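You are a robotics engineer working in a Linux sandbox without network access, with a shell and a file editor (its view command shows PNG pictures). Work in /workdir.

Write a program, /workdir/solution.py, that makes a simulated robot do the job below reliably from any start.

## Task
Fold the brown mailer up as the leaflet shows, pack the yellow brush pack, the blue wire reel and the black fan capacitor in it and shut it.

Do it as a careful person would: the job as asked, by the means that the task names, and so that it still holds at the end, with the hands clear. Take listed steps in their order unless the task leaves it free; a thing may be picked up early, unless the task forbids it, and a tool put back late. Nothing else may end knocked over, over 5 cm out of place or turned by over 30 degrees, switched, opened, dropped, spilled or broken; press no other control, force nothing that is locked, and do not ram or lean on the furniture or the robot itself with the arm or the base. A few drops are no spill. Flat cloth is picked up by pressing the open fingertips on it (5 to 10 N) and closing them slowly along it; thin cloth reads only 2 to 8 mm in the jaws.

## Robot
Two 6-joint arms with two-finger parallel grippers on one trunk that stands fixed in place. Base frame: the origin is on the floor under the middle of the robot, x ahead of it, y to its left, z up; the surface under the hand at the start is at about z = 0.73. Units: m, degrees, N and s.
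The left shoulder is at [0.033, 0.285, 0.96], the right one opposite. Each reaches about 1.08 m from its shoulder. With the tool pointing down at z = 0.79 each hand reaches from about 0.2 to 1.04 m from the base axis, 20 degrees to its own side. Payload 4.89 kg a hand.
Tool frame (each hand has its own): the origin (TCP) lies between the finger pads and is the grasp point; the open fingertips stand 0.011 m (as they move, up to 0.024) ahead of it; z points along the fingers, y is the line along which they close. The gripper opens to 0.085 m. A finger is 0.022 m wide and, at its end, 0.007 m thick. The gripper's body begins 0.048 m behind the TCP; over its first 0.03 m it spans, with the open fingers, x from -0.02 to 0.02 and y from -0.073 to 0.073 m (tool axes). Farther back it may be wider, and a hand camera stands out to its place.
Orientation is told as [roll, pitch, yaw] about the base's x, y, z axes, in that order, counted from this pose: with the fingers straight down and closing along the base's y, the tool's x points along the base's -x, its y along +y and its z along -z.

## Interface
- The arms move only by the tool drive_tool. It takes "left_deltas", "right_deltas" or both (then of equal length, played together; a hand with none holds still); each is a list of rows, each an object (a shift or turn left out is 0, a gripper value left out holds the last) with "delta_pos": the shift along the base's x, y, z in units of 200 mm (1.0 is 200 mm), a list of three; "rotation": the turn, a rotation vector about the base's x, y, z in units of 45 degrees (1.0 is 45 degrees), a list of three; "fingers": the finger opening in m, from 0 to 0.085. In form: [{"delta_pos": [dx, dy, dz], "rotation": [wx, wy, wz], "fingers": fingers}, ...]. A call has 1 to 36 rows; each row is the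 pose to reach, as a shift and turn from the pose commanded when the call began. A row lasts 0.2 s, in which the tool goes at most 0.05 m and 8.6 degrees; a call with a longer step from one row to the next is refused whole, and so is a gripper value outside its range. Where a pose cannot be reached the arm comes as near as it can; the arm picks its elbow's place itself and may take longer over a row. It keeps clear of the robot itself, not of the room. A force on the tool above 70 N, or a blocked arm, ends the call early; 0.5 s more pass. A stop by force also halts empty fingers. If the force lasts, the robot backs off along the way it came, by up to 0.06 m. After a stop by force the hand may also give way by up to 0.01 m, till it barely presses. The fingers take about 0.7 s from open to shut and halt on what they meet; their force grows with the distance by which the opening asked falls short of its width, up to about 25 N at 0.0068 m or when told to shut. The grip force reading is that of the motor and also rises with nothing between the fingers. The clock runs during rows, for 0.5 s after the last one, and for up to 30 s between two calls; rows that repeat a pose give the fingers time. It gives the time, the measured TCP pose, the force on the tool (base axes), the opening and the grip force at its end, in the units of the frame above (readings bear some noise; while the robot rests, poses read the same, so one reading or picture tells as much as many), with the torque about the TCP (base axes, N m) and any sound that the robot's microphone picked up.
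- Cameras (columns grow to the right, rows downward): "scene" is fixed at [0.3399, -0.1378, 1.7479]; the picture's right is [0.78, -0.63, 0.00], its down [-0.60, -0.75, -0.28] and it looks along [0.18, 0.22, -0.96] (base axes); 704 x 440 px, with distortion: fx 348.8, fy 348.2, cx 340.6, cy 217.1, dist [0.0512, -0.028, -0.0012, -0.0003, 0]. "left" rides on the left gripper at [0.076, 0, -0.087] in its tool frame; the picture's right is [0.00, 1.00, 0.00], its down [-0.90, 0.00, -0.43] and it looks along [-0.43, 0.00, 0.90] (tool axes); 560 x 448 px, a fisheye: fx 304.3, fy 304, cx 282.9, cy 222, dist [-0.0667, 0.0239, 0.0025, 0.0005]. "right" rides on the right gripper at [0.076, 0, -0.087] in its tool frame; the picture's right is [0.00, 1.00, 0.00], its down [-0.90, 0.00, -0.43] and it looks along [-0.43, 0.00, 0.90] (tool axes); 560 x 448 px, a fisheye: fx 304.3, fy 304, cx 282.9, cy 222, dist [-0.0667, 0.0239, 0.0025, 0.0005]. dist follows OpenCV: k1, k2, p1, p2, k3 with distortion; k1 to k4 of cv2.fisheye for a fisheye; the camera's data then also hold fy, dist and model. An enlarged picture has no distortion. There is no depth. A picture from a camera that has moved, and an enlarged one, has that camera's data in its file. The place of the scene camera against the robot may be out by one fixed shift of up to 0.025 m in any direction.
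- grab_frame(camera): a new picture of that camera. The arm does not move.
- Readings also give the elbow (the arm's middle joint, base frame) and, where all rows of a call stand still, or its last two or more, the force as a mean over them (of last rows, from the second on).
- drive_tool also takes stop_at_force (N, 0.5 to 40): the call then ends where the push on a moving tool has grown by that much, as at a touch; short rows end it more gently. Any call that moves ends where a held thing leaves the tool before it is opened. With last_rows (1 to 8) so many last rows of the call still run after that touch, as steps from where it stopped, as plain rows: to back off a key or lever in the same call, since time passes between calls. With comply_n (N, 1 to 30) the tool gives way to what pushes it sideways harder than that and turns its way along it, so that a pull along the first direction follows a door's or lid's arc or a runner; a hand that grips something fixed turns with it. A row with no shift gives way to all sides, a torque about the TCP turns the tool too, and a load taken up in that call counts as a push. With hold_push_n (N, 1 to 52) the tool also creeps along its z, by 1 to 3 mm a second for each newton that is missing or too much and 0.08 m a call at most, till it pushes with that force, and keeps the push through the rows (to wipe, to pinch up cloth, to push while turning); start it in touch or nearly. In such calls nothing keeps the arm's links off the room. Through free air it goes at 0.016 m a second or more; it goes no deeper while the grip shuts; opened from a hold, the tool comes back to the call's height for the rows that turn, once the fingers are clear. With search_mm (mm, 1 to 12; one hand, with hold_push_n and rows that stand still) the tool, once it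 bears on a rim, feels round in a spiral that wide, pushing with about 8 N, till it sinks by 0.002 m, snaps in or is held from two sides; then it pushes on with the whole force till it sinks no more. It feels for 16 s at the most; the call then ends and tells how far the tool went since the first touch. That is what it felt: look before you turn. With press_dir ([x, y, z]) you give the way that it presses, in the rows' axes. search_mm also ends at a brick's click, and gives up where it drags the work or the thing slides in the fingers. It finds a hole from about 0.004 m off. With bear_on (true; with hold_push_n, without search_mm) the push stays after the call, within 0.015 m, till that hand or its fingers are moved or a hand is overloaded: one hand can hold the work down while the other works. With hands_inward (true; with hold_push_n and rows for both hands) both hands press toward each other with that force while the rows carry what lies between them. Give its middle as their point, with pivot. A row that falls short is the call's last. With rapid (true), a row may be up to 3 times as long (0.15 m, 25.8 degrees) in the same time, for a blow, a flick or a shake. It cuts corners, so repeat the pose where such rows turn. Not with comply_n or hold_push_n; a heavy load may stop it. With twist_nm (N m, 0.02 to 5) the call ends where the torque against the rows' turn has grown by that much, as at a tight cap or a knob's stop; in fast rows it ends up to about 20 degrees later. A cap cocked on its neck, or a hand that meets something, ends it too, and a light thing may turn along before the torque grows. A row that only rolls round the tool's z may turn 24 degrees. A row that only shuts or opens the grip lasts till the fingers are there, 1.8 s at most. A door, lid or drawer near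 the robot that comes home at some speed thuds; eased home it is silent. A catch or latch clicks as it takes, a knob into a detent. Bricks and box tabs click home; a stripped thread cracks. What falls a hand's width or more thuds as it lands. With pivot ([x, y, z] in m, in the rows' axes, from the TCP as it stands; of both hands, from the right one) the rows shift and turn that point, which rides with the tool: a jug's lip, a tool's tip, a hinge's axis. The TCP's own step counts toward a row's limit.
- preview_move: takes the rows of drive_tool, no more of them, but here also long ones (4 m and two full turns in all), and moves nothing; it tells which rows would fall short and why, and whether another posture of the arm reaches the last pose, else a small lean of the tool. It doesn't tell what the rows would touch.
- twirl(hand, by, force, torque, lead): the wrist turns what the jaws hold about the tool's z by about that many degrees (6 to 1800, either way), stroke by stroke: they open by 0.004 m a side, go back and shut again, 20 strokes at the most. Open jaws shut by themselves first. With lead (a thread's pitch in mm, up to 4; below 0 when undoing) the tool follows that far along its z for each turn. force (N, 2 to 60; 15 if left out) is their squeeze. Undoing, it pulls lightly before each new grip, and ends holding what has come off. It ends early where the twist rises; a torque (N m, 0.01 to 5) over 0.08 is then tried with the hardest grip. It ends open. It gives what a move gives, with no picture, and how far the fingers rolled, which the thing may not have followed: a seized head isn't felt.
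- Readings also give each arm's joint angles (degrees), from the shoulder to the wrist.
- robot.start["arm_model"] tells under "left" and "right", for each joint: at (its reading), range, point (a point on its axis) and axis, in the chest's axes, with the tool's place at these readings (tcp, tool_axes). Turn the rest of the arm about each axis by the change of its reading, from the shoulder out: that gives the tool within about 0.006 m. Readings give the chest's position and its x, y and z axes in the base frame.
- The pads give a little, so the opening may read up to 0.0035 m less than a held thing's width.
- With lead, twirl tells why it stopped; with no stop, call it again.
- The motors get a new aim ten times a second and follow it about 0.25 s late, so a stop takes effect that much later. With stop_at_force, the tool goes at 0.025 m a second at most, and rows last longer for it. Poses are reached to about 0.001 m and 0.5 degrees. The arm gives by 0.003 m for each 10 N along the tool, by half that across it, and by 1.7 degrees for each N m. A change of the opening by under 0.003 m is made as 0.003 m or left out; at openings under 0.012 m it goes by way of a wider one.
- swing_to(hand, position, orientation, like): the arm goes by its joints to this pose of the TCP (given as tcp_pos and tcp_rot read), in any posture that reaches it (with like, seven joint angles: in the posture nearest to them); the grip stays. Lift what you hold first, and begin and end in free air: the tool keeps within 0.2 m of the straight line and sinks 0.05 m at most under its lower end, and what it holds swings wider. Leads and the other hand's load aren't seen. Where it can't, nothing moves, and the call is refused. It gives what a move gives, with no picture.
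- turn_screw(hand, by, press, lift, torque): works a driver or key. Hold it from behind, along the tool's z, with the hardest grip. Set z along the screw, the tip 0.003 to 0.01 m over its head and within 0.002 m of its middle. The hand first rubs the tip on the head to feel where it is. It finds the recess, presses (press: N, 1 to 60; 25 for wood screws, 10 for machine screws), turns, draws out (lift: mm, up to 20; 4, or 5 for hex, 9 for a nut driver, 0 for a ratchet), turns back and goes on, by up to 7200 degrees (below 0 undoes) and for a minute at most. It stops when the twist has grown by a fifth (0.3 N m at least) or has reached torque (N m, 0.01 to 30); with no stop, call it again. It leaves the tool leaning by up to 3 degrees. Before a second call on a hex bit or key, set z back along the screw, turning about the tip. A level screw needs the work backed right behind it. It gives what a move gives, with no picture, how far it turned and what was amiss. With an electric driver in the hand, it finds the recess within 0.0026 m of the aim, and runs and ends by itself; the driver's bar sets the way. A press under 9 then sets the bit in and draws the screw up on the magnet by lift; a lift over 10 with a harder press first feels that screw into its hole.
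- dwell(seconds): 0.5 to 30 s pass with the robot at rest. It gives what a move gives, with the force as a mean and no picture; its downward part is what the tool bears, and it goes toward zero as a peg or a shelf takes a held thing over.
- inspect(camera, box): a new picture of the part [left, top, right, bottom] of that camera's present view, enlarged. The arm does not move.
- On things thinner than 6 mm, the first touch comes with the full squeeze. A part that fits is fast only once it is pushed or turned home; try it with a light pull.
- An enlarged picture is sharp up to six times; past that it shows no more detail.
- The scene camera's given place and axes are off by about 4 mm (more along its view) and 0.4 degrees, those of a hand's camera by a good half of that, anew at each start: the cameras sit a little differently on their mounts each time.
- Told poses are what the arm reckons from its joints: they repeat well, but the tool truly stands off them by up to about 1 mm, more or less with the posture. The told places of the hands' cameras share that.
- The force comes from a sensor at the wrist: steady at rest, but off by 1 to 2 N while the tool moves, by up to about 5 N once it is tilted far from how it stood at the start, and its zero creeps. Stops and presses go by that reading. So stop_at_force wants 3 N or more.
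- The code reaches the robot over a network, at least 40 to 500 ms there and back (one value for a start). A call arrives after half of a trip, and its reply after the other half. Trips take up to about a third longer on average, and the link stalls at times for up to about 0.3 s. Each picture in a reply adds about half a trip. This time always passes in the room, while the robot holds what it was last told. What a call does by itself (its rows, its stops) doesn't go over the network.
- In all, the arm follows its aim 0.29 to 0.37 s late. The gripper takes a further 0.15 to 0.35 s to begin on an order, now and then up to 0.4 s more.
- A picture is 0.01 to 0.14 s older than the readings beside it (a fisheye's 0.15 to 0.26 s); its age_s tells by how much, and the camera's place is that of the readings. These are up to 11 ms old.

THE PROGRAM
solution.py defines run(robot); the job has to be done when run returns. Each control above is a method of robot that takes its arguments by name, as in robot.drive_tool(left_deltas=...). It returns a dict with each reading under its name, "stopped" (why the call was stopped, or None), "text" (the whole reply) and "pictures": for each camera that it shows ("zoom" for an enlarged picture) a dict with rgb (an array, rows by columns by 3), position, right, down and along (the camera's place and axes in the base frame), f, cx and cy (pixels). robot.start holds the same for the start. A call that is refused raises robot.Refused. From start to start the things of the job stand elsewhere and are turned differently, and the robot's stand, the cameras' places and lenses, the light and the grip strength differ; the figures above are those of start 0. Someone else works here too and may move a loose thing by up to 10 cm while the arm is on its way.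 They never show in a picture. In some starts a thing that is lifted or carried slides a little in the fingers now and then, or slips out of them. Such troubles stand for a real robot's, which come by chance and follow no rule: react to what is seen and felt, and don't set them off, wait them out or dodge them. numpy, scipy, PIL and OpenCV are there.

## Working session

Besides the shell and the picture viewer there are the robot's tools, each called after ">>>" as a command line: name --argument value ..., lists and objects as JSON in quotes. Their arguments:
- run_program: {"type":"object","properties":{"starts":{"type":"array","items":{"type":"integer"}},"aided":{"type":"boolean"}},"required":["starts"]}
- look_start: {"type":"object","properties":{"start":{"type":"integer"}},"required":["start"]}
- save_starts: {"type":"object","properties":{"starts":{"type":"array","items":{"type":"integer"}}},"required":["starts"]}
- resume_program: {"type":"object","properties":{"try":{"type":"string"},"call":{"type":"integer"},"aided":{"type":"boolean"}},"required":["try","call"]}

Start 0 reads:
clock: 0.0
left_tcp_pos: [0.5645, 0.1826, 0.9929]
left_tcp_rot: [0.0, 0.0, 0.0]
left_contact_force: [0.0, 0.0, 0.0]
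left_wrist_torque: [0.0, 0.0, 0.0]
left_gripper_width: 0.0853
left_finger_force: 0.1
left_joint angles: [11.3, 10.3, 0.0, 101.1, 111.5, 90.0, 11.3]
left_elbow: [0.133, 0.3979, 1.378]
right_tcp_pos: [0.6244, -0.2571, 1.0386]
right_tcp_rot: [0.0, 0.0, 0.0]
right_contact_force: [0.0, 0.0, 0.0]
right_wrist_torque: [0.0, 0.0, 0.0]
right_gripper_width: 0.0853
right_finger_force: 0.0
right_joint angles: [2.9, 12.5, 0.0, 91.5, 103.9, 90.0, 2.9]
right_elbow: [0.1511, -0.4079, 1.3749]
chest position: [-0.0001, 0.0, 0.96]
chest axes: [[1.0, 0.0, 0.0], [0.0, 1.0, 0.0], [0.0, 0.0, 1.0]]
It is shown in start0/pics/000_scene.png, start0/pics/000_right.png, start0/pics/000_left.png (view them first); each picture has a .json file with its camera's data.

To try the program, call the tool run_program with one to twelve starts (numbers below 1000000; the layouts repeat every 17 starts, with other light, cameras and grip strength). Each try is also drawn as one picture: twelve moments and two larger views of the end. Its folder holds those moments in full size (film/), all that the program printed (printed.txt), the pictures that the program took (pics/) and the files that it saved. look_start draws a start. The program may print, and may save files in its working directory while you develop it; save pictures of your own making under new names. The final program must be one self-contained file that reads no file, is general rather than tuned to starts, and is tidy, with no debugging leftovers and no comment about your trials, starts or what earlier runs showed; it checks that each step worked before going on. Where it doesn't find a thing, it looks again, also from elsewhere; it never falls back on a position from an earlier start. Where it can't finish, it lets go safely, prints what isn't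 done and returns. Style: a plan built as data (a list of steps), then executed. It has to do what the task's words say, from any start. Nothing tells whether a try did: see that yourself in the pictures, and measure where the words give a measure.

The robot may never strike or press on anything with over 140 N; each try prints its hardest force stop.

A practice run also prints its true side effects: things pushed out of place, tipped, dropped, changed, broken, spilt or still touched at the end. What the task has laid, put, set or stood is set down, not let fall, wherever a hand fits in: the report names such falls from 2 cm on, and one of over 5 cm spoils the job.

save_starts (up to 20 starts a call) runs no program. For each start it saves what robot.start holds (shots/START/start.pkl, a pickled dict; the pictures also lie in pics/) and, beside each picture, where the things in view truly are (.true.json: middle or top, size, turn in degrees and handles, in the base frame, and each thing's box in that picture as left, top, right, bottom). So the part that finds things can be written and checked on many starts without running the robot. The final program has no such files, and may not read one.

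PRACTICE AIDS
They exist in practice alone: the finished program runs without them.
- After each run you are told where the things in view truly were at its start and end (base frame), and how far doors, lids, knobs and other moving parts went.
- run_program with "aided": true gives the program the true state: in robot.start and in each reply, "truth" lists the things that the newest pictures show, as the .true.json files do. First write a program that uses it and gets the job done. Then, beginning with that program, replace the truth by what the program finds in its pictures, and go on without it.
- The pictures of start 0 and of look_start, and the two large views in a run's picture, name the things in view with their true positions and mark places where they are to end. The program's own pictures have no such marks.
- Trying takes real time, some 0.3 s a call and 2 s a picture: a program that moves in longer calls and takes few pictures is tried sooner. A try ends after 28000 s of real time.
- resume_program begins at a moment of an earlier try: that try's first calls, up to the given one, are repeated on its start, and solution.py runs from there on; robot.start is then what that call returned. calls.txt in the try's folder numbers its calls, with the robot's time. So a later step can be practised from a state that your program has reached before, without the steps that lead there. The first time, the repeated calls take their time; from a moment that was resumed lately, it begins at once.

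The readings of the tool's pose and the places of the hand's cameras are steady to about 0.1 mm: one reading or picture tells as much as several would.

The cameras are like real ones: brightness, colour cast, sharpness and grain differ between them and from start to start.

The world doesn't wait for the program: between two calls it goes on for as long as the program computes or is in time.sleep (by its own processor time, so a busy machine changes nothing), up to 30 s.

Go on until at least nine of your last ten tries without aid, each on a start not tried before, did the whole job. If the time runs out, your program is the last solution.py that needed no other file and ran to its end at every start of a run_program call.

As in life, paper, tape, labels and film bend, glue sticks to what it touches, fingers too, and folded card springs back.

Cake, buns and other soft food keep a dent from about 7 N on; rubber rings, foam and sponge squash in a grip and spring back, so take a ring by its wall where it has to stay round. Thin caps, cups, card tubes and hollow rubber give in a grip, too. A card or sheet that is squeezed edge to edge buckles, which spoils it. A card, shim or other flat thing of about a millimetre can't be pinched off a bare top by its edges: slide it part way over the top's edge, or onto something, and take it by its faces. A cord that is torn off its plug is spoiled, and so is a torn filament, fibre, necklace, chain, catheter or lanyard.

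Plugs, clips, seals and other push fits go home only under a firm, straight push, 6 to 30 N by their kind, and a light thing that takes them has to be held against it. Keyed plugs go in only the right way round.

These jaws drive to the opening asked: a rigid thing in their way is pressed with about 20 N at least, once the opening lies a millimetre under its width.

```bash
cd /workdir; ls -laR . | head -50; cat start0/pics/*.json; nproc; free -g; python3 -V
```

```text
.:
total 16
drwxr-xr-x  4 agent agent 4096 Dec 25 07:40 .
drwxr-xr-x 22 root  root  4096 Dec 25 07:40 ..
drwxr-xr-x  2 agent agent 4096 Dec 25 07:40 pics
drwxr-xr-x  3 agent agent 4096 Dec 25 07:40 start0

./pics:
total 8
drwxr-xr-x 2 agent agent 4096 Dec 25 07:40 .
drwxr-xr-x 4 agent agent 4096 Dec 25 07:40 ..

./start0:
total 12
drwxr-xr-x 3 agent agent 4096 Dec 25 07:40 .
drwxr-xr-x 4 agent agent 4096 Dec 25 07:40 ..
drwxr-xr-x 2 agent agent 4096 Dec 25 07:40 pics

./start0/pics:
total 1224
drwxr-xr-x 2 agent agent   4096 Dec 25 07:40 .
drwxr-xr-x 3 agent agent   4096 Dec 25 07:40 ..
-rw-r--r-- 1 agent agent    273 Jan  1  1970 000_left.json
-rw-r--r-- 1 agent agent 402869 Jan  1  1970 000_left.png
-rw-r--r-- 1 agent agent    271 Jan  1  1970 000_right.json
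-rw-r--r-- 1 agent agent 374404 Jan  1  1970 000_right.png
-rw-r--r-- 1 agent agent    276 Jan  1  1970 000_scene.json
-rw-r--r-- 1 agent agent 448860 Jan  1  1970 000_scene.png
{"position": [0.4899, 0.1825, 1.0808], "right": [0.0007, 1.0, -0.0001], "down": [0.9026, -0.0006, 0.4306], "along": [0.4306, -0.0003, -0.9026], "f": 304.3, "cx": 282.9, "cy": 222.0, "fy": 304.0, "dist": [-0.0667, 0.0239, 0.0025, 0.0005], "model": "fisheye", "age_s": 0.182}{"position": [0.5484, -0.2577, 1.1255], "right": [0.0005, 1.0, -0.0], "down": [0.9028, -0.0004, 0.4301], "along": [0.4301, -0.0003, -0.9028], "f": 304.3, "cx": 282.9, "cy": 222.0, "fy": 304.0, "dist": [-0.0667, 0.0239, 0.0025, 0.0005], "model": "fisheye", "age_s": 0.214}{"position": [0.3399, -0.1378, 1.7479], "right": [0.7764, -0.6302, 0.0], "down": [-0.6049, -0.7452, -0.2808], "along": [0.177, 0.218, -0.9598], "f": 348.8, "cx": 340.6, "cy": 217.1, "fy": 348.2, "dist": [0.0512, -0.028, -0.0012, -0.0003, 0], "model": "radial", "age_s": 0.099}2
               total        used        free      shared  buff/cache   available
Mem:               3           0           3           0           0           3
Swap:              0           0           0
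Python 3.13.15
```

View /workdir/start0/pics/000_scene.png

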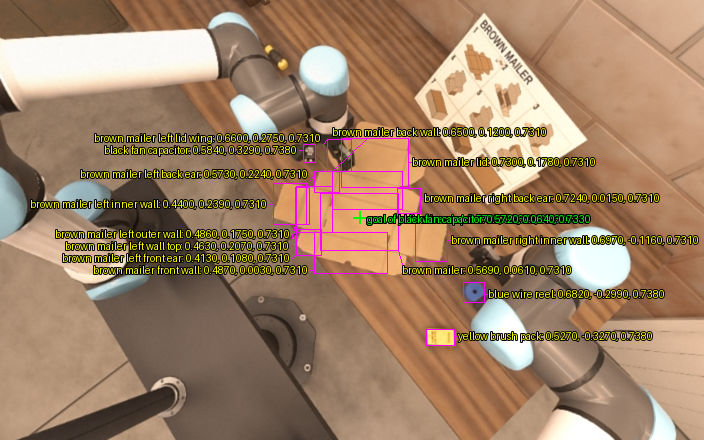

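View /workdir/start0/pics/000_right.png

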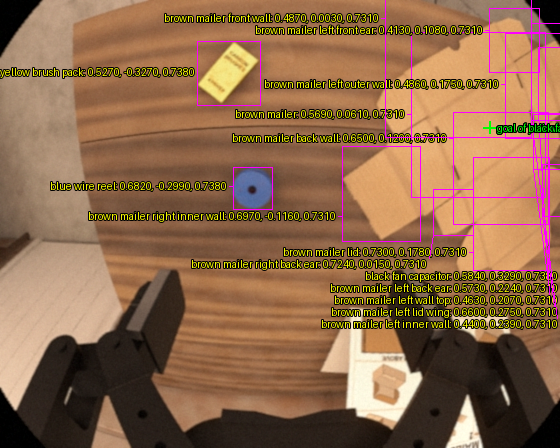

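View /workdir/start0/pics/000_left.png

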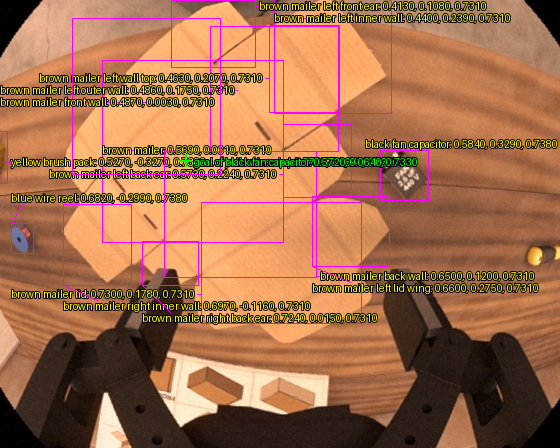

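>>> save_starts --starts '[0,1,2,3,4,5,6,7,8,9,10,11,12,13,14,15,16]'

```text
shots/0: start.pkl, pics/000_scene.true.json, pics/000_right.true.json, pics/000_left.true.json
shots/1: start.pkl, pics/000_scene.true.json, pics/000_right.true.json, pics/000_left.true.json
shots/2: start.pkl, pics/000_scene.true.json, pics/000_right.true.json, pics/000_left.true.json
shots/3: start.pkl, pics/000_scene.true.json, pics/000_right.true.json, pics/000_left.true.json
shots/4: start.pkl, pics/000_scene.true.json, pics/000_right.true.json, pics/000_left.true.json
shots/5: start.pkl, pics/000_scene.true.json, pics/000_right.true.json, pics/000_left.true.json
shots/6: start.pkl, pics/000_scene.true.json, pics/000_right.true.json, pics/000_left.true.json
shots/7: start.pkl, pics/000_scene.true.json, pics/000_right.true.json, pics/000_left.true.json
shots/8: start.pkl, pics/000_scene.true.json, pics/000_right.true.json, pics/000_left.true.json
shots/9: start.pkl, pics/000_scene.true.json, pics/000_right.true.json, pics/000_left.true.json
shots/10: start.pkl, pics/000_scene.true.json, pics/000_right.true.json, pics/000_left.true.json
shots/11: start.pkl, pics/000_scene.true.json, pics/000_right.true.json, pics/000_left.true.json
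shots/12: start.pkl, pics/000_scene.true.json, pics/000_right.true.json, pics/000_left.true.json
shots/13: start.pkl, pics/000_scene.true.json, pics/000_right.true.json, pics/000_left.true.json
shots/14: start.pkl, pics/000_scene.true.json, pics/000_right.true.json, pics/000_left.true.json
shots/15: start.pkl, pics/000_scene.true.json, pics/000_right.true.json, pics/000_left.true.json
shots/16: start.pkl, pics/000_scene.true.json, pics/000_right.true.json, pics/000_left.true.json
```

```bash
cd /workdir; ls -R shots | head -30; cat shots/0/pics/*scene*.true.json; python3 -c "
import pickle
d=pickle.load(open('shots/0/start.pkl','rb'))
for k,v in d.items():
    if k!='pictures': print(k,':',v)
"
```

```text
shots:
0
1
10
11
12
13
14
15
16
2
3
4
5
6
7
8
9

shots/0:
pics
start.pkl

shots/0/pics:
000_left.json
000_left.png
000_left.true.json
000_right.json
000_right.png
000_right.true.json
{"time_s": 0.0, "things": [{"name": "brown mailer", "centre": [0.569, 0.061, 0.731], "size": [0.206, 0.128, 0.003], "yaw": -54.0, "tilt": 0, "foot_top_z": [0.73, 0.733], "box": [320, 193, 398, 250]}, {"name": "yellow brush pack", "centre": [0.527, -0.327, 0.738], "size": [0.04, 0.07, 0.016], "yaw": 49.0, "tilt": 0, "foot_top_z": [0.73, 0.746], "box": [426, 329, 454, 345]}, {"name": "brown mailer inside", "top": [0.572, 0.064, 0.733], "size": [0.162, 0.101], "yaw": -54.0}, {"name": "blue wire reel", "centre": [0.682, -0.299, 0.738], "size": [0.052, 0.052, 0.017], "yaw": -168.0, "tilt": 0, "foot_top_z": [0.73, 0.747], "box": [463, 282, 484, 302]}, {"name": "black fan capacitor", "centre": [0.584, 0.329, 0.738], "size": [0.038, 0.055, 0.017], "yaw": 138.0, "tilt": 0, "foot_top_z": [0.73, 0.747], "box": [303, 144, 315, 162]}, {"name": "brown mailer left back ear", "centre": [0.573, 0.224, 0.731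], "handles": [[0.557, 0.24, 0.731]], "moves": "turns", "axis": [0.81, 0.59, 0.0], "pivot": [0.592, 0.202, 0.731], "now": 0.0, "shut_open": [90.0, 0.0], "box": [314, 171, 339, 192]}, {"name": "brown mailer left outer wall", "centre": [0.486, 0.175, 0.731], "moves": "turns", "axis": [0.81, 0.59, 0.0], "pivot": [0.508, 0.145, 0.731], "now": 0.0, "shut_open": [90.0, 0.0], "box": [296, 186, 332, 232]}, {"name": "brown mailer left wall top", "centre": [0.463, 0.207, 0.731], "moves": "turns", "axis": [0.81, 0.59, 0.0], "pivot": [0.465, 0.204, 0.731], "now": 0.0, "shut_open": [90.0, 0.0], "box": [295, 187, 309, 224]}, {"name": "brown mailer back wall", "centre": [0.65, 0.12, 0.731], "moves": "turns", "axis": [0.59, -0.81, 0.0], "pivot": [0.62, 0.099, 0.731], "now": -0.0, "shut_open": [90.0, 0.0], "box": [332, 171, 402, 209]}, {"name": "brown mailer left lid wing", "centre": [0.66, 0.275, 0.731], "handles": [[0.654, 0.306, 0.731]], "moves": "turns", "axis": [0.81, 0.59, 0.0], "pivot": [0.675, 0.252, 0.731], "now": 0.0, "shut_open": [90.0, 0.0], "box": [327, 139, 351, 171]}, {"name": "brown mailer left inner wall", "centre": [0.44, 0.239, 0.731], "handles": [[0.423, 0.262, 0.731]], "moves": "turns", "axis": [0.81, 0.59, 0.0], "pivot": [0.461, 0.21, 0.731], "now": 0.0, "shut_open": [90.0, 0.0], "box": [273, 183, 306, 224]}, {"name": "brown mailer lid", "centre": [0.73, 0.178, 0.731], "moves": "turns", "axis": [0.59, -0.81, 0.0], "pivot": [0.68, 0.142, 0.731], "now": 0.0, "shut_open": [90.0, 0.0], "box": [341, 138, 408, 187]}, {"name": "brown mailer left front ear", "centre": [0.413, 0.108, 0.731], "handles": [[0.402, 0.129, 0.731]], "moves": "turns", "axis": [0.81, 0.59, 0.0], "pivot": [0.428, 0.083, 0.731], "now": -0.0, "shut_open": [90.0, 0.0], "box": [296, 229, 321, 255]}, {"name":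 "brown mailer front wall", "centre": [0.487, 0.003, 0.731], "moves": "turns", "axis": [-0.59, 0.81, 0.0], "pivot": [0.517, 0.024, 0.731], "now": 0.0, "shut_open": [90.0, 0.0], "box": [314, 232, 387, 273]}, {"name": "brown mailer right inner wall", "centre": [0.697, -0.116, 0.731], "handles": [[0.714, -0.139, 0.731]], "moves": "turns", "axis": [-0.81, -0.59, 0.0], "pivot": [0.676, -0.087, 0.731], "now": 0.0, "shut_open": [90.0, 0.0], "box": [415, 217, 447, 261]}, {"name": "brown mailer right back ear", "centre": [0.724, 0.015, 0.731], "handles": [[0.735, -0.006, 0.731]], "moves": "turns", "axis": [-0.81, -0.59, 0.0], "pivot": [0.709, 0.04, 0.731], "now": 0.0, "shut_open": [90.0, 0.0], "box": [397, 188, 420, 213]}]}stopped : None
text : clock: 0.0
left_tcp_pos: [0.5645, 0.1826, 0.9929]
left_tcp_rot: [0.0, 0.0, 0.0]
left_contact_force: [0.0, 0.0, 0.0]
left_wrist_torque: [0.0, 0.0, 0.0]
left_gripper_width: 0.0853
left_finger_force: 0.1
left_joint angles: [11.3, 10.3, 0.0, 101.1, 111.5, 90.0, 11.3]
left_elbow: [0.133, 0.3979, 1.378]
right_tcp_pos: [0.6244, -0.2571, 1.0386]
right_tcp_rot: [0.0, 0.0, 0.0]
right_contact_force: [0.0, 0.0, 0.0]
right_wrist_torque: [0.0, 0.0, 0.0]
right_gripper_width: 0.0853
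right_finger_force: 0.0
right_joint angles: [2.9, 12.5, 0.0, 91.5, 103.9, 90.0, 2.9]
right_elbow: [0.1511, -0.4079, 1.3749]
chest position: [-0.0001, 0.0, 0.96]
chest axes: [[1.0, 0.0, 0.0], [0.0, 1.0, 0.0], [0.0, 0.0, 1.0]]
clock : 0.0
left_tcp_pos : [0.5645, 0.1826, 0.9929]
left_tcp_rot : [0.0, 0.0, 0.0]
left_contact_force : [0.0, 0.0, 0.0]
left_wrist_torque : [0.0, 0.0, 0.0]
left_gripper_width : 0.0853
left_finger_force : 0.1
left_joint angles : [11.3, 10.3, 0.0, 101.1, 111.5, 90.0, 11.3]
left_elbow : [0.133, 0.3979, 1.378]
right_tcp_pos : [0.6244, -0.2571, 1.0386]
right_tcp_rot : [0.0, 0.0, 0.0]
right_contact_force : [0.0, 0.0, 0.0]
right_wrist_torque : [0.0, 0.0, 0.0]
right_gripper_width : 0.0853
right_finger_force : 0.0
right_joint angles : [2.9, 12.5, 0.0, 91.5, 103.9, 90.0, 2.9]
right_elbow : [0.1511, -0.4079, 1.3749]
chest position : [-0.0001, 0.0, 0.96]
chest axes : [[1.0, 0.0, 0.0], [0.0, 1.0, 0.0], [0.0, 0.0, 1.0]]
arm_model : {'left': {'at': [11.28, 10.33, 0.0, 101.11, 111.48, 89.97, 11.29], 'range': [[-170.0, 170.0], [-95.0, 112.0], [0.0, 0.0], [2.0, 164.0], [-66.0, 273.0], [-170.0, 170.0], [-175.0, 175.0]], 'point': [[0.06, 0.42, 0.0], [0.033, 0.2847, 0.0], [0.033, 0.2847, 0.0], [0.1334, 0.3982, 0.4181], [0.4912, 0.3269, 0.2748], [0.4664, 0.2023, 0.2748], [0.5645, 0.1827, 0.1749]], 'axis': [[0.0, 0.0, -1.0], [0.1955, 0.9807, 0.0], [0.0, 0.0, 0.0], [0.1955, 0.9807, 0.0], [-0.1955, -0.9807, 0.0], [0.9807, -0.1955, 0.0006], [-0.0004, 0.0007, 1.0]], 'slides': [False, False, False, False, False, False, False], 'tcp': [0.5646, 0.1826, 0.0328], 'tool_axes': [[-1.0, -0.0002, -0.0004], [-0.0002, 1.0, -0.0007], [0.0004, -0.0007, -1.0]]}, 'right': {'at': [2.89, 12.45, 0.0, 91.46, 103.89, 89.99, 2.87], 'range': [[-170.0, 170.0], [-95.0, 112.0], [0.0, 0.0], [2.0, 164.0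], [-66.0, 273.0], [-170.0, 170.0], [-175.0, 175.0]], 'point': [[0.06, -0.42, 0.0], [0.053, -0.2822, 0.0], [0.053, -0.2822, 0.0], [0.1512, -0.4084, 0.415], [0.5312, -0.3892, 0.3208], [0.5248, -0.2623, 0.3208], [0.6246, -0.2573, 0.2208]], 'axis': [[0.0, 0.0, 1.0], [-0.0505, 0.9987, 0.0], [0.0, 0.0, 0.0], [-0.0505, 0.9987, 0.0], [0.0505, -0.9987, 0.0], [-0.9987, -0.0505, 0.0002], [-0.0002, 0.0002, -1.0]], 'slides': [False, False, False, False, False, False, False], 'tcp': [0.6246, -0.2572, 0.0787], 'tool_axes': [[-1.0, -0.0004, 0.0002], [-0.0004, 1.0, 0.0002], [-0.0002, 0.0002, -1.0]]}}
```

```bash
cd /workdir; cat > show_truth.py <<'E'
import json,sys,glob
for s in range(17):
    seen={}
    for f in glob.glob(f'shots/{s}/pics/*.true.json'):
        for t in json.load(open(f))['things']: seen[t['name']]=t
    print('---',s)
    for n,t in seen.items():
        if 'size' in t: print('  ',n,t.get('centre',t.get('top')),t['size'],t['yaw'])
E
python3 show_truth.py; python3 -c "
import json,glob
seen={}
for f in glob.glob('shots/0/pics/*.true.json'):
    for t in json.load(open(f))['things']: seen[t['name']]=t
for t in seen.values(): t.pop('box',None); print(t)
"
python3 -c "
from PIL import Image
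W=Image.new('RGB',(704*3,440*3))
for i in range(9): W.paste(Image.open(f'shots/{i}/pics/000_scene.png'),(704*(i%3),440*(i//3)))
W.save('m1.png')
W=Image.new('RGB',(704*3,440*3))
for i in range(8): W.paste(Image.open(f'shots/{i+9}/pics/000_scene.png'),(704*(i%3),440*(i//3)))
W.save('m2.png')
"
```

```text
--- 0
   brown mailer [0.569, 0.061, 0.731] [0.206, 0.128, 0.003] -54.0
   yellow brush pack [0.527, -0.327, 0.738] [0.04, 0.07, 0.016] 49.0
   brown mailer inside [0.572, 0.064, 0.733] [0.162, 0.101] -54.0
   blue wire reel [0.682, -0.299, 0.738] [0.052, 0.052, 0.017] -168.0
   black fan capacitor [0.584, 0.329, 0.738] [0.038, 0.055, 0.017] 138.0
--- 1
   brown mailer [0.683, 0.056, 0.731] [0.206, 0.128, 0.003] -81.0
   yellow brush pack [0.644, -0.346, 0.738] [0.04, 0.07, 0.016] 118.0
   brown mailer inside [0.687, 0.057, 0.733] [0.162, 0.101] -81.0
   blue wire reel [0.819, -0.274, 0.738] [0.052, 0.052, 0.017] 70.0
   black fan capacitor [0.748, 0.376, 0.738] [0.038, 0.055, 0.017] 116.0
--- 2
   brown mailer [0.474, 0.119, 0.731] [0.206, 0.128, 0.003] -70.0
   yellow brush pack [0.496, -0.244, 0.738] [0.04, 0.07, 0.016] -27.0
   brown mailer inside [0.478, 0.12, 0.733] [0.162, 0.101] -70.0
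   blue wire reel [0.579, -0.189, 0.738] [0.052, 0.052, 0.017] -89.0
   black fan capacitor [0.567, 0.447, 0.738] [0.038, 0.055, 0.017] -126.0
--- 3
   brown mailer [0.552, 0.105, 0.731] [0.206, 0.128, 0.003] -116.0
   yellow brush pack [0.548, -0.265, 0.738] [0.04, 0.07, 0.016] -127.0
   brown mailer inside [0.556, 0.104, 0.733] [0.162, 0.101] -116.0
   blue wire reel [0.692, -0.303, 0.738] [0.052, 0.052, 0.017] 126.0
   black fan capacitor [0.615, 0.382, 0.738] [0.038, 0.055, 0.017] -179.0
--- 4
   brown mailer [0.53, 0.081, 0.731] [0.206, 0.128, 0.003] -90.0
   yellow brush pack [0.509, -0.268, 0.738] [0.04, 0.07, 0.016] -179.0
   brown mailer inside [0.534, 0.081, 0.733] [0.162, 0.101] -90.0
   blue wire reel [0.604, -0.215, 0.738] [0.052, 0.052, 0.017] -136.0
   black fan capacitor [0.59, 0.395, 0.738] [0.038, 0.055, 0.017] 106.0
--- 5
   brown mailer [0.611, -0.004, 0.731] [0.206, 0.128, 0.003] -76.0
   yellow brush pack [0.665, -0.382, 0.738] [0.04, 0.07, 0.016] -13.0
   brown mailer inside [0.615, -0.003, 0.733] [0.162, 0.101] -76.0
   blue wire reel [0.771, -0.325, 0.738] [0.052, 0.052, 0.017] 22.0
   black fan capacitor [0.721, 0.313, 0.738] [0.038, 0.055, 0.017] 35.0
--- 6
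   brown mailer [0.591, 0.105, 0.731] [0.206, 0.128, 0.003] -119.0
   yellow brush pack [0.562, -0.237, 0.738] [0.04, 0.07, 0.016] 37.0
   brown mailer inside [0.594, 0.103, 0.733] [0.162, 0.101] -119.0
   blue wire reel [0.723, -0.173, 0.738] [0.052, 0.052, 0.017] -67.0
   black fan capacitor [0.645, 0.458, 0.738] [0.038, 0.055, 0.017] -44.0
--- 7
   brown mailer [0.696, -0.085, 0.731] [0.206, 0.128, 0.003] -98.0
   yellow brush pack [0.592, -0.429, 0.738] [0.04, 0.07, 0.016] 155.0
   brown mailer inside [0.7, -0.086, 0.733] [0.162, 0.101] -98.0
   blue wire reel [0.739, -0.438, 0.738] [0.052, 0.052, 0.017] 167.0
   black fan capacitor [0.641, 0.248, 0.738] [0.038, 0.055, 0.017] -19.0
--- 8
   brown mailer [0.588, 0.027, 0.731] [0.206, 0.128, 0.003] -49.0
   yellow brush pack [0.529, -0.339, 0.738] [0.04, 0.07, 0.016] 105.0
   brown mailer inside [0.591, 0.03, 0.733] [0.162, 0.101] -49.0
   blue wire reel [0.651, -0.346, 0.738] [0.052, 0.052, 0.017] -121.0
   black fan capacitor [0.563, 0.289, 0.738] [0.038, 0.055, 0.017] 34.0
--- 9
   brown mailer [0.672, 0.056, 0.731] [0.206, 0.128, 0.003] -121.0
   yellow brush pack [0.614, -0.311, 0.738] [0.04, 0.07, 0.016] 55.0
   brown mailer inside [0.676, 0.054, 0.733] [0.162, 0.101] -121.0
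   blue wire reel [0.79, -0.274, 0.738] [0.052, 0.052, 0.017] 4.0
   black fan capacitor [0.682, 0.325, 0.738] [0.038, 0.055, 0.017] 142.0
--- 10
   brown mailer [0.639, 0.03, 0.731] [0.206, 0.128, 0.003] -58.0
   yellow brush pack [0.553, -0.37, 0.738] [0.04, 0.07, 0.016] 121.0
   brown mailer inside [0.642, 0.032, 0.733] [0.162, 0.101] -58.0
   blue wire reel [0.683, -0.349, 0.738] [0.052, 0.052, 0.017] -57.0
   black fan capacitor [0.612, 0.301, 0.738] [0.038, 0.055, 0.017] -101.0
--- 11
   brown mailer [0.701, -0.071, 0.731] [0.206, 0.128, 0.003] -100.0
   yellow brush pack [0.733, -0.365, 0.738] [0.04, 0.07, 0.016] -115.0
   brown mailer inside [0.705, -0.071, 0.733] [0.162, 0.101] -100.0
   blue wire reel [0.822, -0.321, 0.738] [0.052, 0.052, 0.017] 150.0
   black fan capacitor [0.707, 0.337, 0.738] [0.038, 0.055, 0.017] 116.0
--- 12
   brown mailer [0.596, -0.042, 0.731] [0.206, 0.128, 0.003] -74.0
   yellow brush pack [0.544, -0.395, 0.738] [0.04, 0.07, 0.016] 166.0
   brown mailer inside [0.6, -0.041, 0.733] [0.162, 0.101] -74.0
   blue wire reel [0.695, -0.379, 0.738] [0.052, 0.052, 0.017] 114.0
   black fan capacitor [0.574, 0.334, 0.738] [0.038, 0.055, 0.017] 114.0
--- 13
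   brown mailer [0.702, 0.02, 0.731] [0.206, 0.128, 0.003] -121.0
   yellow brush pack [0.625, -0.351, 0.738] [0.04, 0.07, 0.016] 98.0
   brown mailer inside [0.706, 0.018, 0.733] [0.162, 0.101] -121.0
   blue wire reel [0.789, -0.322, 0.738] [0.052, 0.052, 0.017] -100.0
   black fan capacitor [0.7, 0.34, 0.738] [0.038, 0.055, 0.017] -21.0
--- 14
   brown mailer [0.655, 0.059, 0.731] [0.206, 0.128, 0.003] -85.0
   yellow brush pack [0.659, -0.249, 0.738] [0.04, 0.07, 0.016] 83.0
   brown mailer inside [0.659, 0.059, 0.733] [0.162, 0.101] -85.0
   blue wire reel [0.796, -0.278, 0.738] [0.052, 0.052, 0.017] 99.0
   black fan capacitor [0.713, 0.433, 0.738] [0.038, 0.055, 0.017] 18.0
--- 15
   brown mailer [0.581, 0.077, 0.731] [0.206, 0.128, 0.003] -31.0
   yellow brush pack [0.492, -0.347, 0.738] [0.04, 0.07, 0.016] -32.0
   brown mailer inside [0.583, 0.08, 0.733] [0.162, 0.101] -31.0
   blue wire reel [0.628, -0.331, 0.738] [0.052, 0.052, 0.017] -161.0
   black fan capacitor [0.505, 0.389, 0.738] [0.038, 0.055, 0.017] 48.0
--- 16
   brown mailer [0.696, 0.023, 0.731] [0.206, 0.128, 0.003] -142.0
   yellow brush pack [0.68, -0.337, 0.738] [0.04, 0.07, 0.016] -177.0
   brown mailer inside [0.699, 0.02, 0.733] [0.162, 0.101] -142.0
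   blue wire reel [0.799, -0.39, 0.738] [0.052, 0.052, 0.017] -87.0
   black fan capacitor [0.666, 0.281, 0.738] [0.038, 0.055, 0.017] 64.0
{'name': 'brown mailer', 'centre': [0.569, 0.061, 0.731], 'size': [0.206, 0.128, 0.003], 'yaw': -54.0, 'tilt': 0, 'foot_top_z': [0.73, 0.733]}
{'name': 'yellow brush pack', 'centre': [0.527, -0.327, 0.738], 'size': [0.04, 0.07, 0.016], 'yaw': 49.0, 'tilt': 0, 'foot_top_z': [0.73, 0.746]}
{'name': 'brown mailer inside', 'top': [0.572, 0.064, 0.733], 'size': [0.162, 0.101], 'yaw': -54.0}
{'name': 'blue wire reel', 'centre': [0.682, -0.299, 0.738], 'size': [0.052, 0.052, 0.017], 'yaw': -168.0, 'tilt': 0, 'foot_top_z': [0.73, 0.747]}
{'name': 'black fan capacitor', 'centre': [0.584, 0.329, 0.738], 'size': [0.038, 0.055, 0.017], 'yaw': 138.0, 'tilt': 0, 'foot_top_z': [0.73, 0.747]}
{'name': 'brown mailer left back ear', 'centre': [0.573, 0.224, 0.731], 'handles': [[0.557, 0.24, 0.731]], 'moves': 'turns', 'axis': [0.81, 0.59, 0.0], 'pivot': [0.592, 0.202, 0.731], 'now': 0.0, 'shut_open': [90.0, 0.0]}
{'name': 'brown mailer left outer wall', 'centre': [0.486, 0.175, 0.731], 'moves': 'turns', 'axis': [0.81, 0.59, 0.0], 'pivot': [0.508, 0.145, 0.731], 'now': 0.0, 'shut_open': [90.0, 0.0]}
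{'name': 'brown mailer left wall top', 'centre': [0.463, 0.207, 0.731], 'moves': 'turns', 'axis': [0.81, 0.59, 0.0], 'pivot': [0.465, 0.204, 0.731], 'now': 0.0, 'shut_open': [90.0, 0.0]}
{'name': 'brown mailer back wall', 'centre': [0.65, 0.12, 0.731], 'moves': 'turns', 'axis': [0.59, -0.81, 0.0], 'pivot': [0.62, 0.099, 0.731], 'now': -0.0, 'shut_open': [90.0, 0.0]}
{'name': 'brown mailer left lid wing', 'centre': [0.66, 0.275, 0.731], 'handles': [[0.654, 0.306, 0.731]], 'moves': 'turns', 'axis': [0.81, 0.59, 0.0], 'pivot': [0.675, 0.252, 0.731], 'now': 0.0, 'shut_open': [90.0, 0.0]}
{'name': 'brown mailer left inner wall', 'centre': [0.44, 0.239, 0.731], 'handles': [[0.423, 0.262, 0.731]], 'moves': 'turns', 'axis': [0.81, 0.59, 0.0], 'pivot': [0.461, 0.21, 0.731], 'now': 0.0, 'shut_open': [90.0, 0.0]}
{'name': 'brown mailer lid', 'centre': [0.73, 0.178, 0.731], 'moves': 'turns', 'axis': [0.59, -0.81, 0.0], 'pivot': [0.68, 0.142, 0.731], 'now': 0.0, 'shut_open': [90.0, 0.0]}
{'name': 'brown mailer left front ear', 'centre': [0.413, 0.108, 0.731], 'handles': [[0.402, 0.129, 0.731]], 'moves': 'turns', 'axis': [0.81, 0.59, 0.0], 'pivot': [0.428, 0.083, 0.731], 'now': -0.0, 'shut_open': [90.0, 0.0]}
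{'name': 'brown mailer front wall', 'centre': [0.487, 0.003, 0.731], 'moves': 'turns', 'axis': [-0.59, 0.81, 0.0], 'pivot': [0.517, 0.024, 0.731], 'now': 0.0, 'shut_open': [90.0, 0.0]}
{'name': 'brown mailer right inner wall', 'centre': [0.697, -0.116, 0.731], 'handles': [[0.714, -0.139, 0.731]], 'moves': 'turns', 'axis': [-0.81, -0.59, 0.0], 'pivot': [0.676, -0.087, 0.731], 'now': 0.0, 'shut_open': [90.0, 0.0]}
{'name': 'brown mailer right back ear', 'centre': [0.724, 0.015, 0.731], 'handles': [[0.735, -0.006, 0.731]], 'moves': 'turns', 'axis': [-0.81, -0.59, 0.0], 'pivot': [0.709, 0.04, 0.731], 'now': 0.0, 'shut_open': [90.0, 0.0]}
```

View /workdir/m1.png

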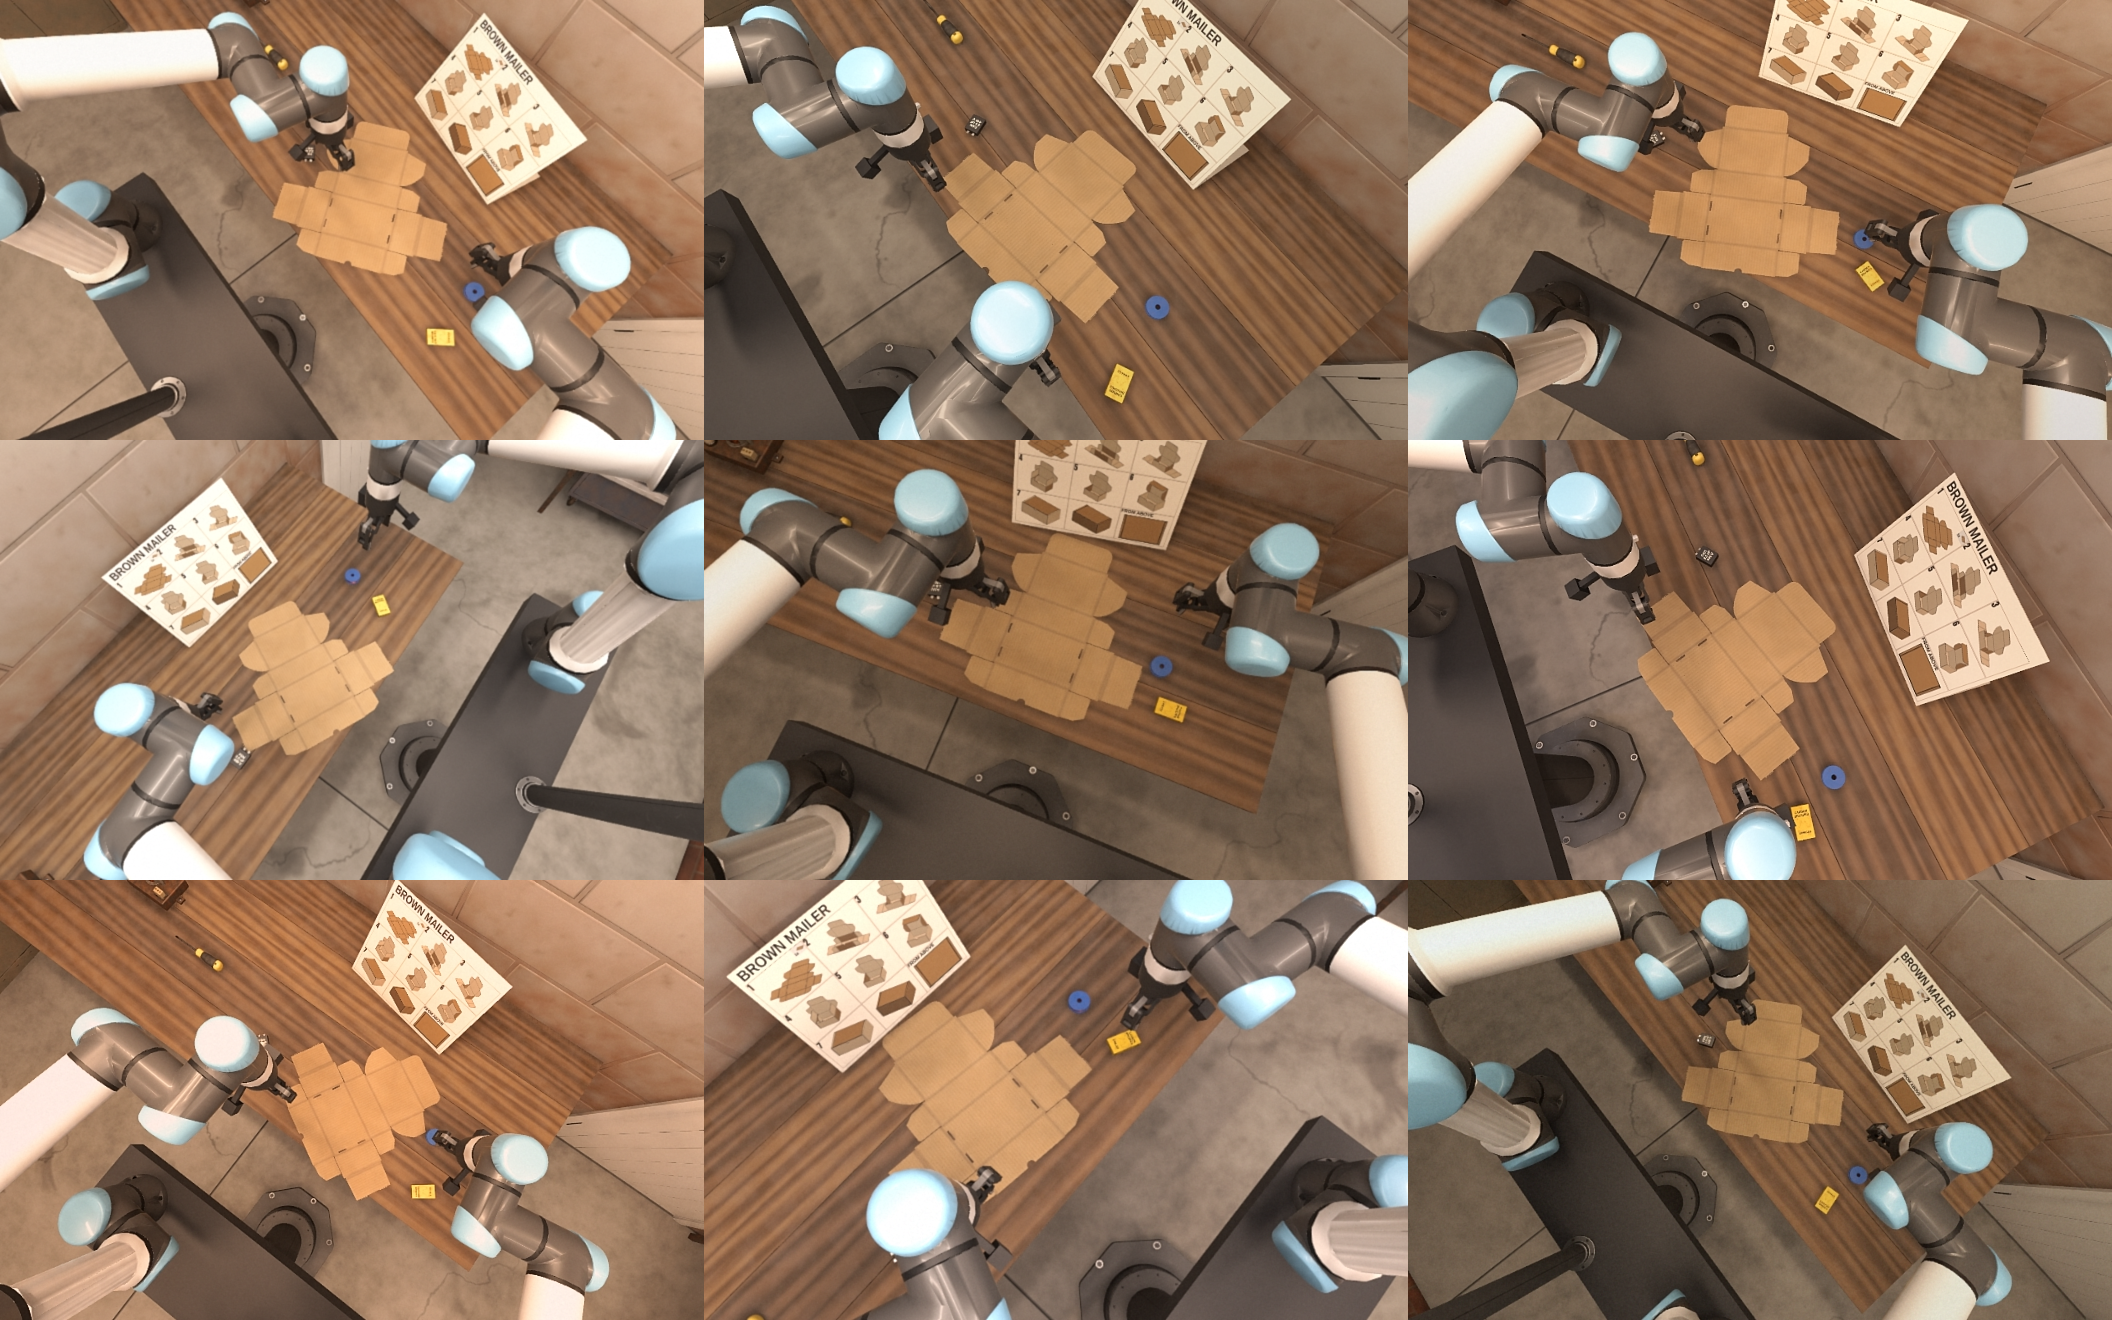

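View /workdir/m2.png

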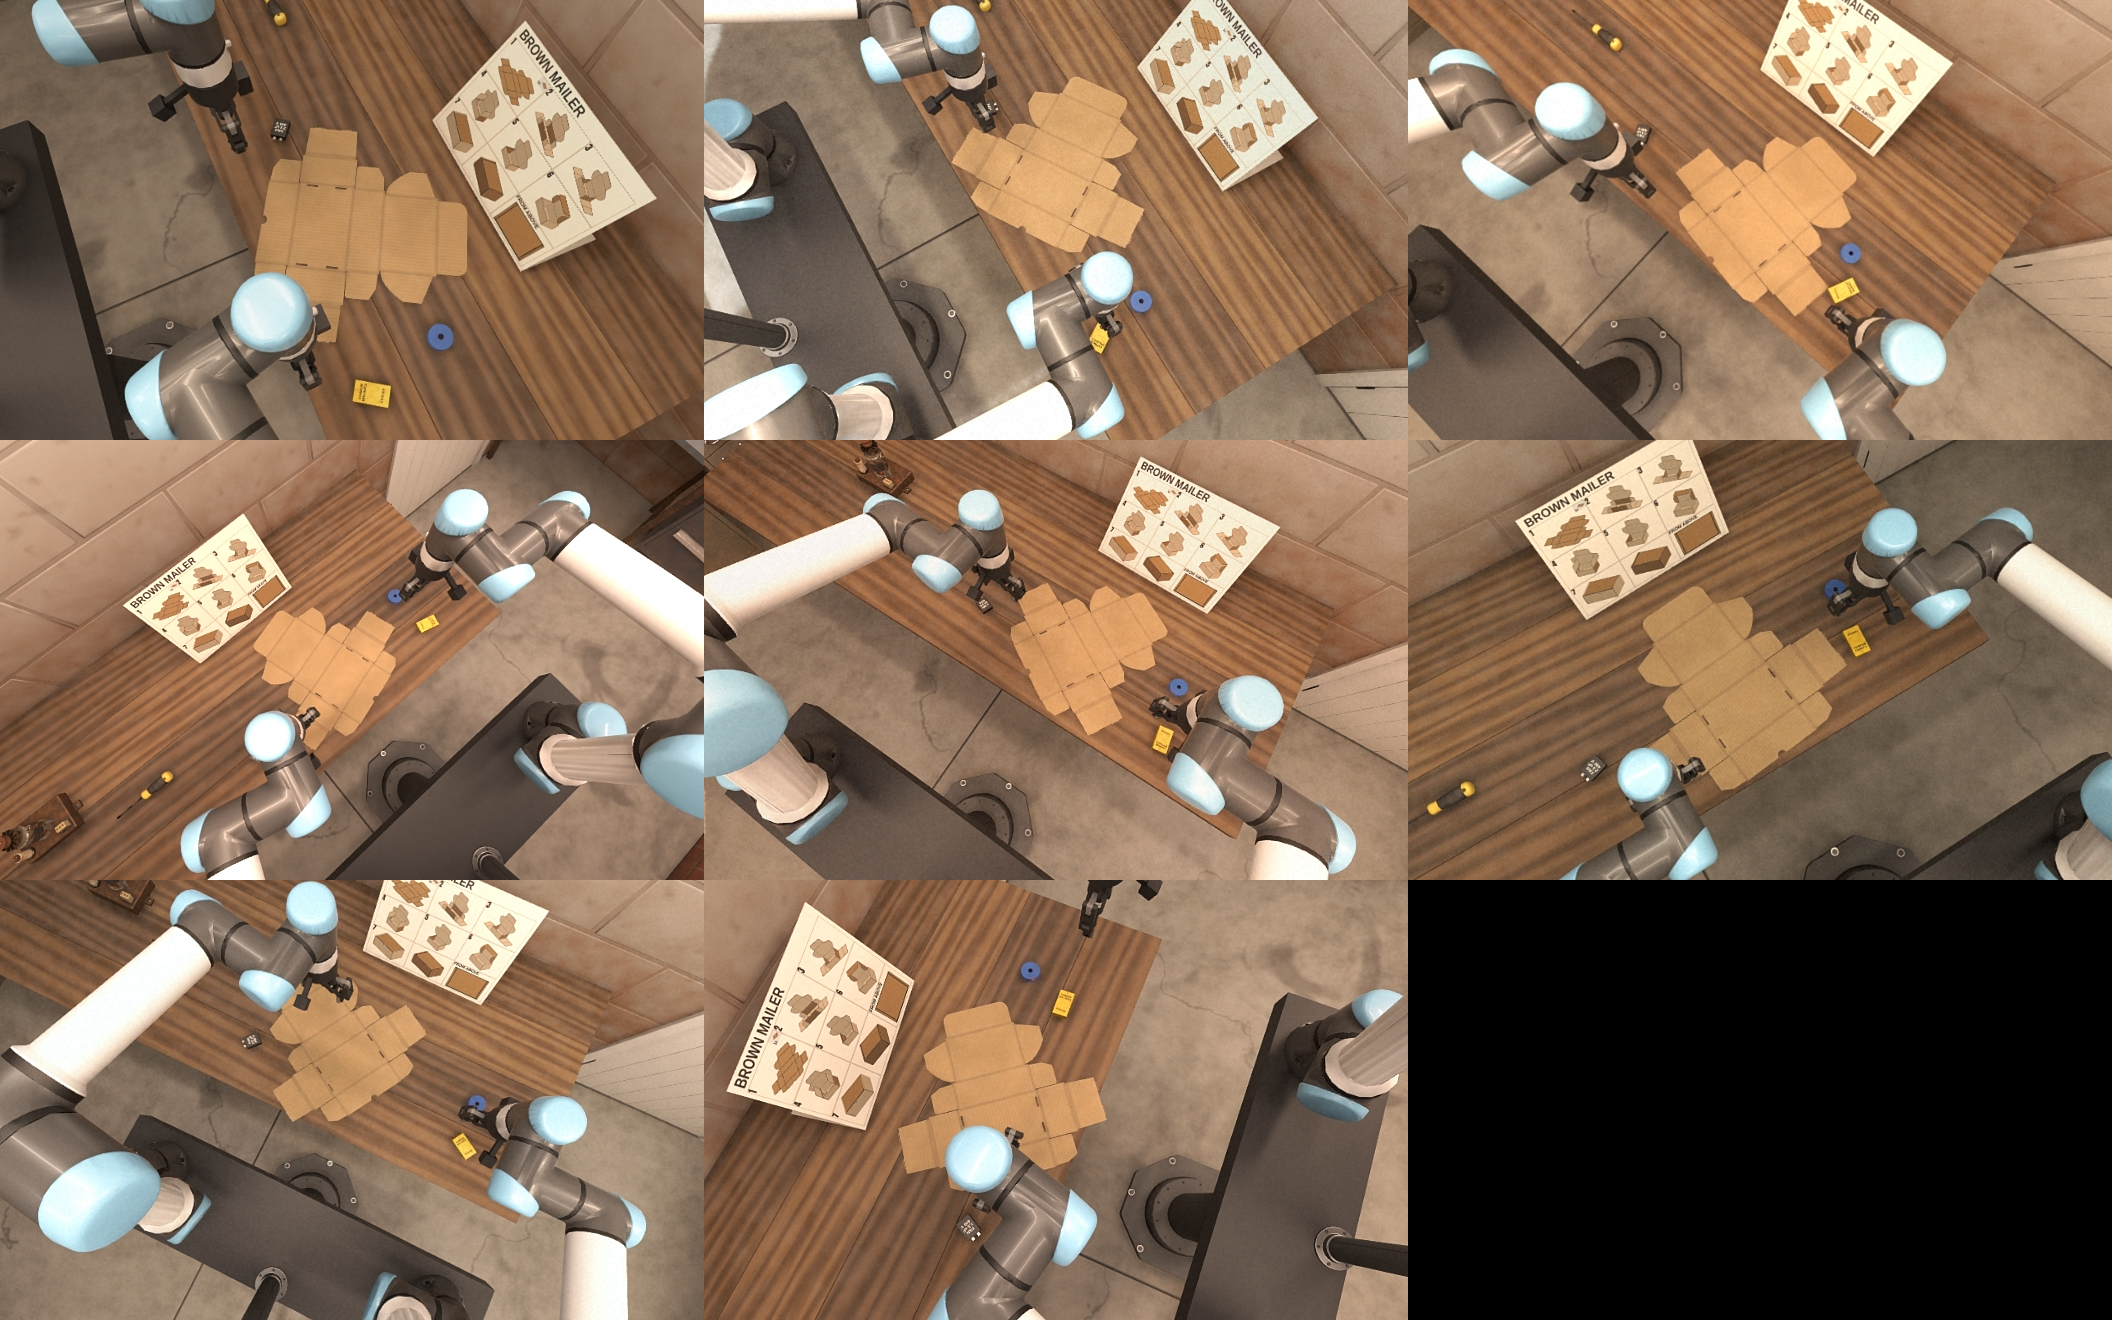

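```bash
cd /workdir; cat > solution.py <<'E'
import numpy as np, json
from PIL import Image
def run(robot):
    print([m for m in dir(robot) if not m.startswith('_')])
    print(json.dumps(robot.start.get('truth'))[:300])
    print({k:(v if k!='rgb' else v.shape) for k,v in robot.start['pictures']['scene'].items()})
    def sv(r,n):
        for k,p in r['pictures'].items():
            Image.fromarray(p['rgb']).save(f'{n}_{k}.png'); print(n,k,{a:(v if a!='rgb' else v.shape) for a,v in p.items()})
    r=robot.swing_to(hand='right',position=[0.72,-0.0,1.0],orientation=[0,-75,0]) if False else None
    r=robot.inspect(camera='scene',box=[380,10,590,280]); sv(r,'a'); print(r['text'])
    r=robot.swing_to(hand='left',position=[0.5,0.4,1.0],orientation=[0,0,0]); print(r['text'])
    r=robot.swing_to(hand='right',position=[0.80,-0.0,0.95],orientation=[0,-25,0]); print(r['text'])
    r=robot.grab_frame(camera='right'); sv(r,'b'); print(r['text'])
    r=robot.swing_to(hand='right',position=[0.85,-0.05,0.95],orientation=[0,-45,0]); print(r['text'])
    r=robot.grab_frame(camera='right'); sv(r,'c')
    for i,b in enumerate([[100,60,280,200],[190,60,370,200],[280,60,460,200],[100,160,280,300],[190,160,370,300],[280,160,460,300]]):
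        r=robot.inspect(camera='right',box=b); sv(r,f'd{i}')
    r=robot.drive_tool(right_deltas=[{'delta_pos':[-0.2,0,0]}]); sv(r,'e'); print(r['text']); print(r.keys())
E
```

```text
(no output)
```

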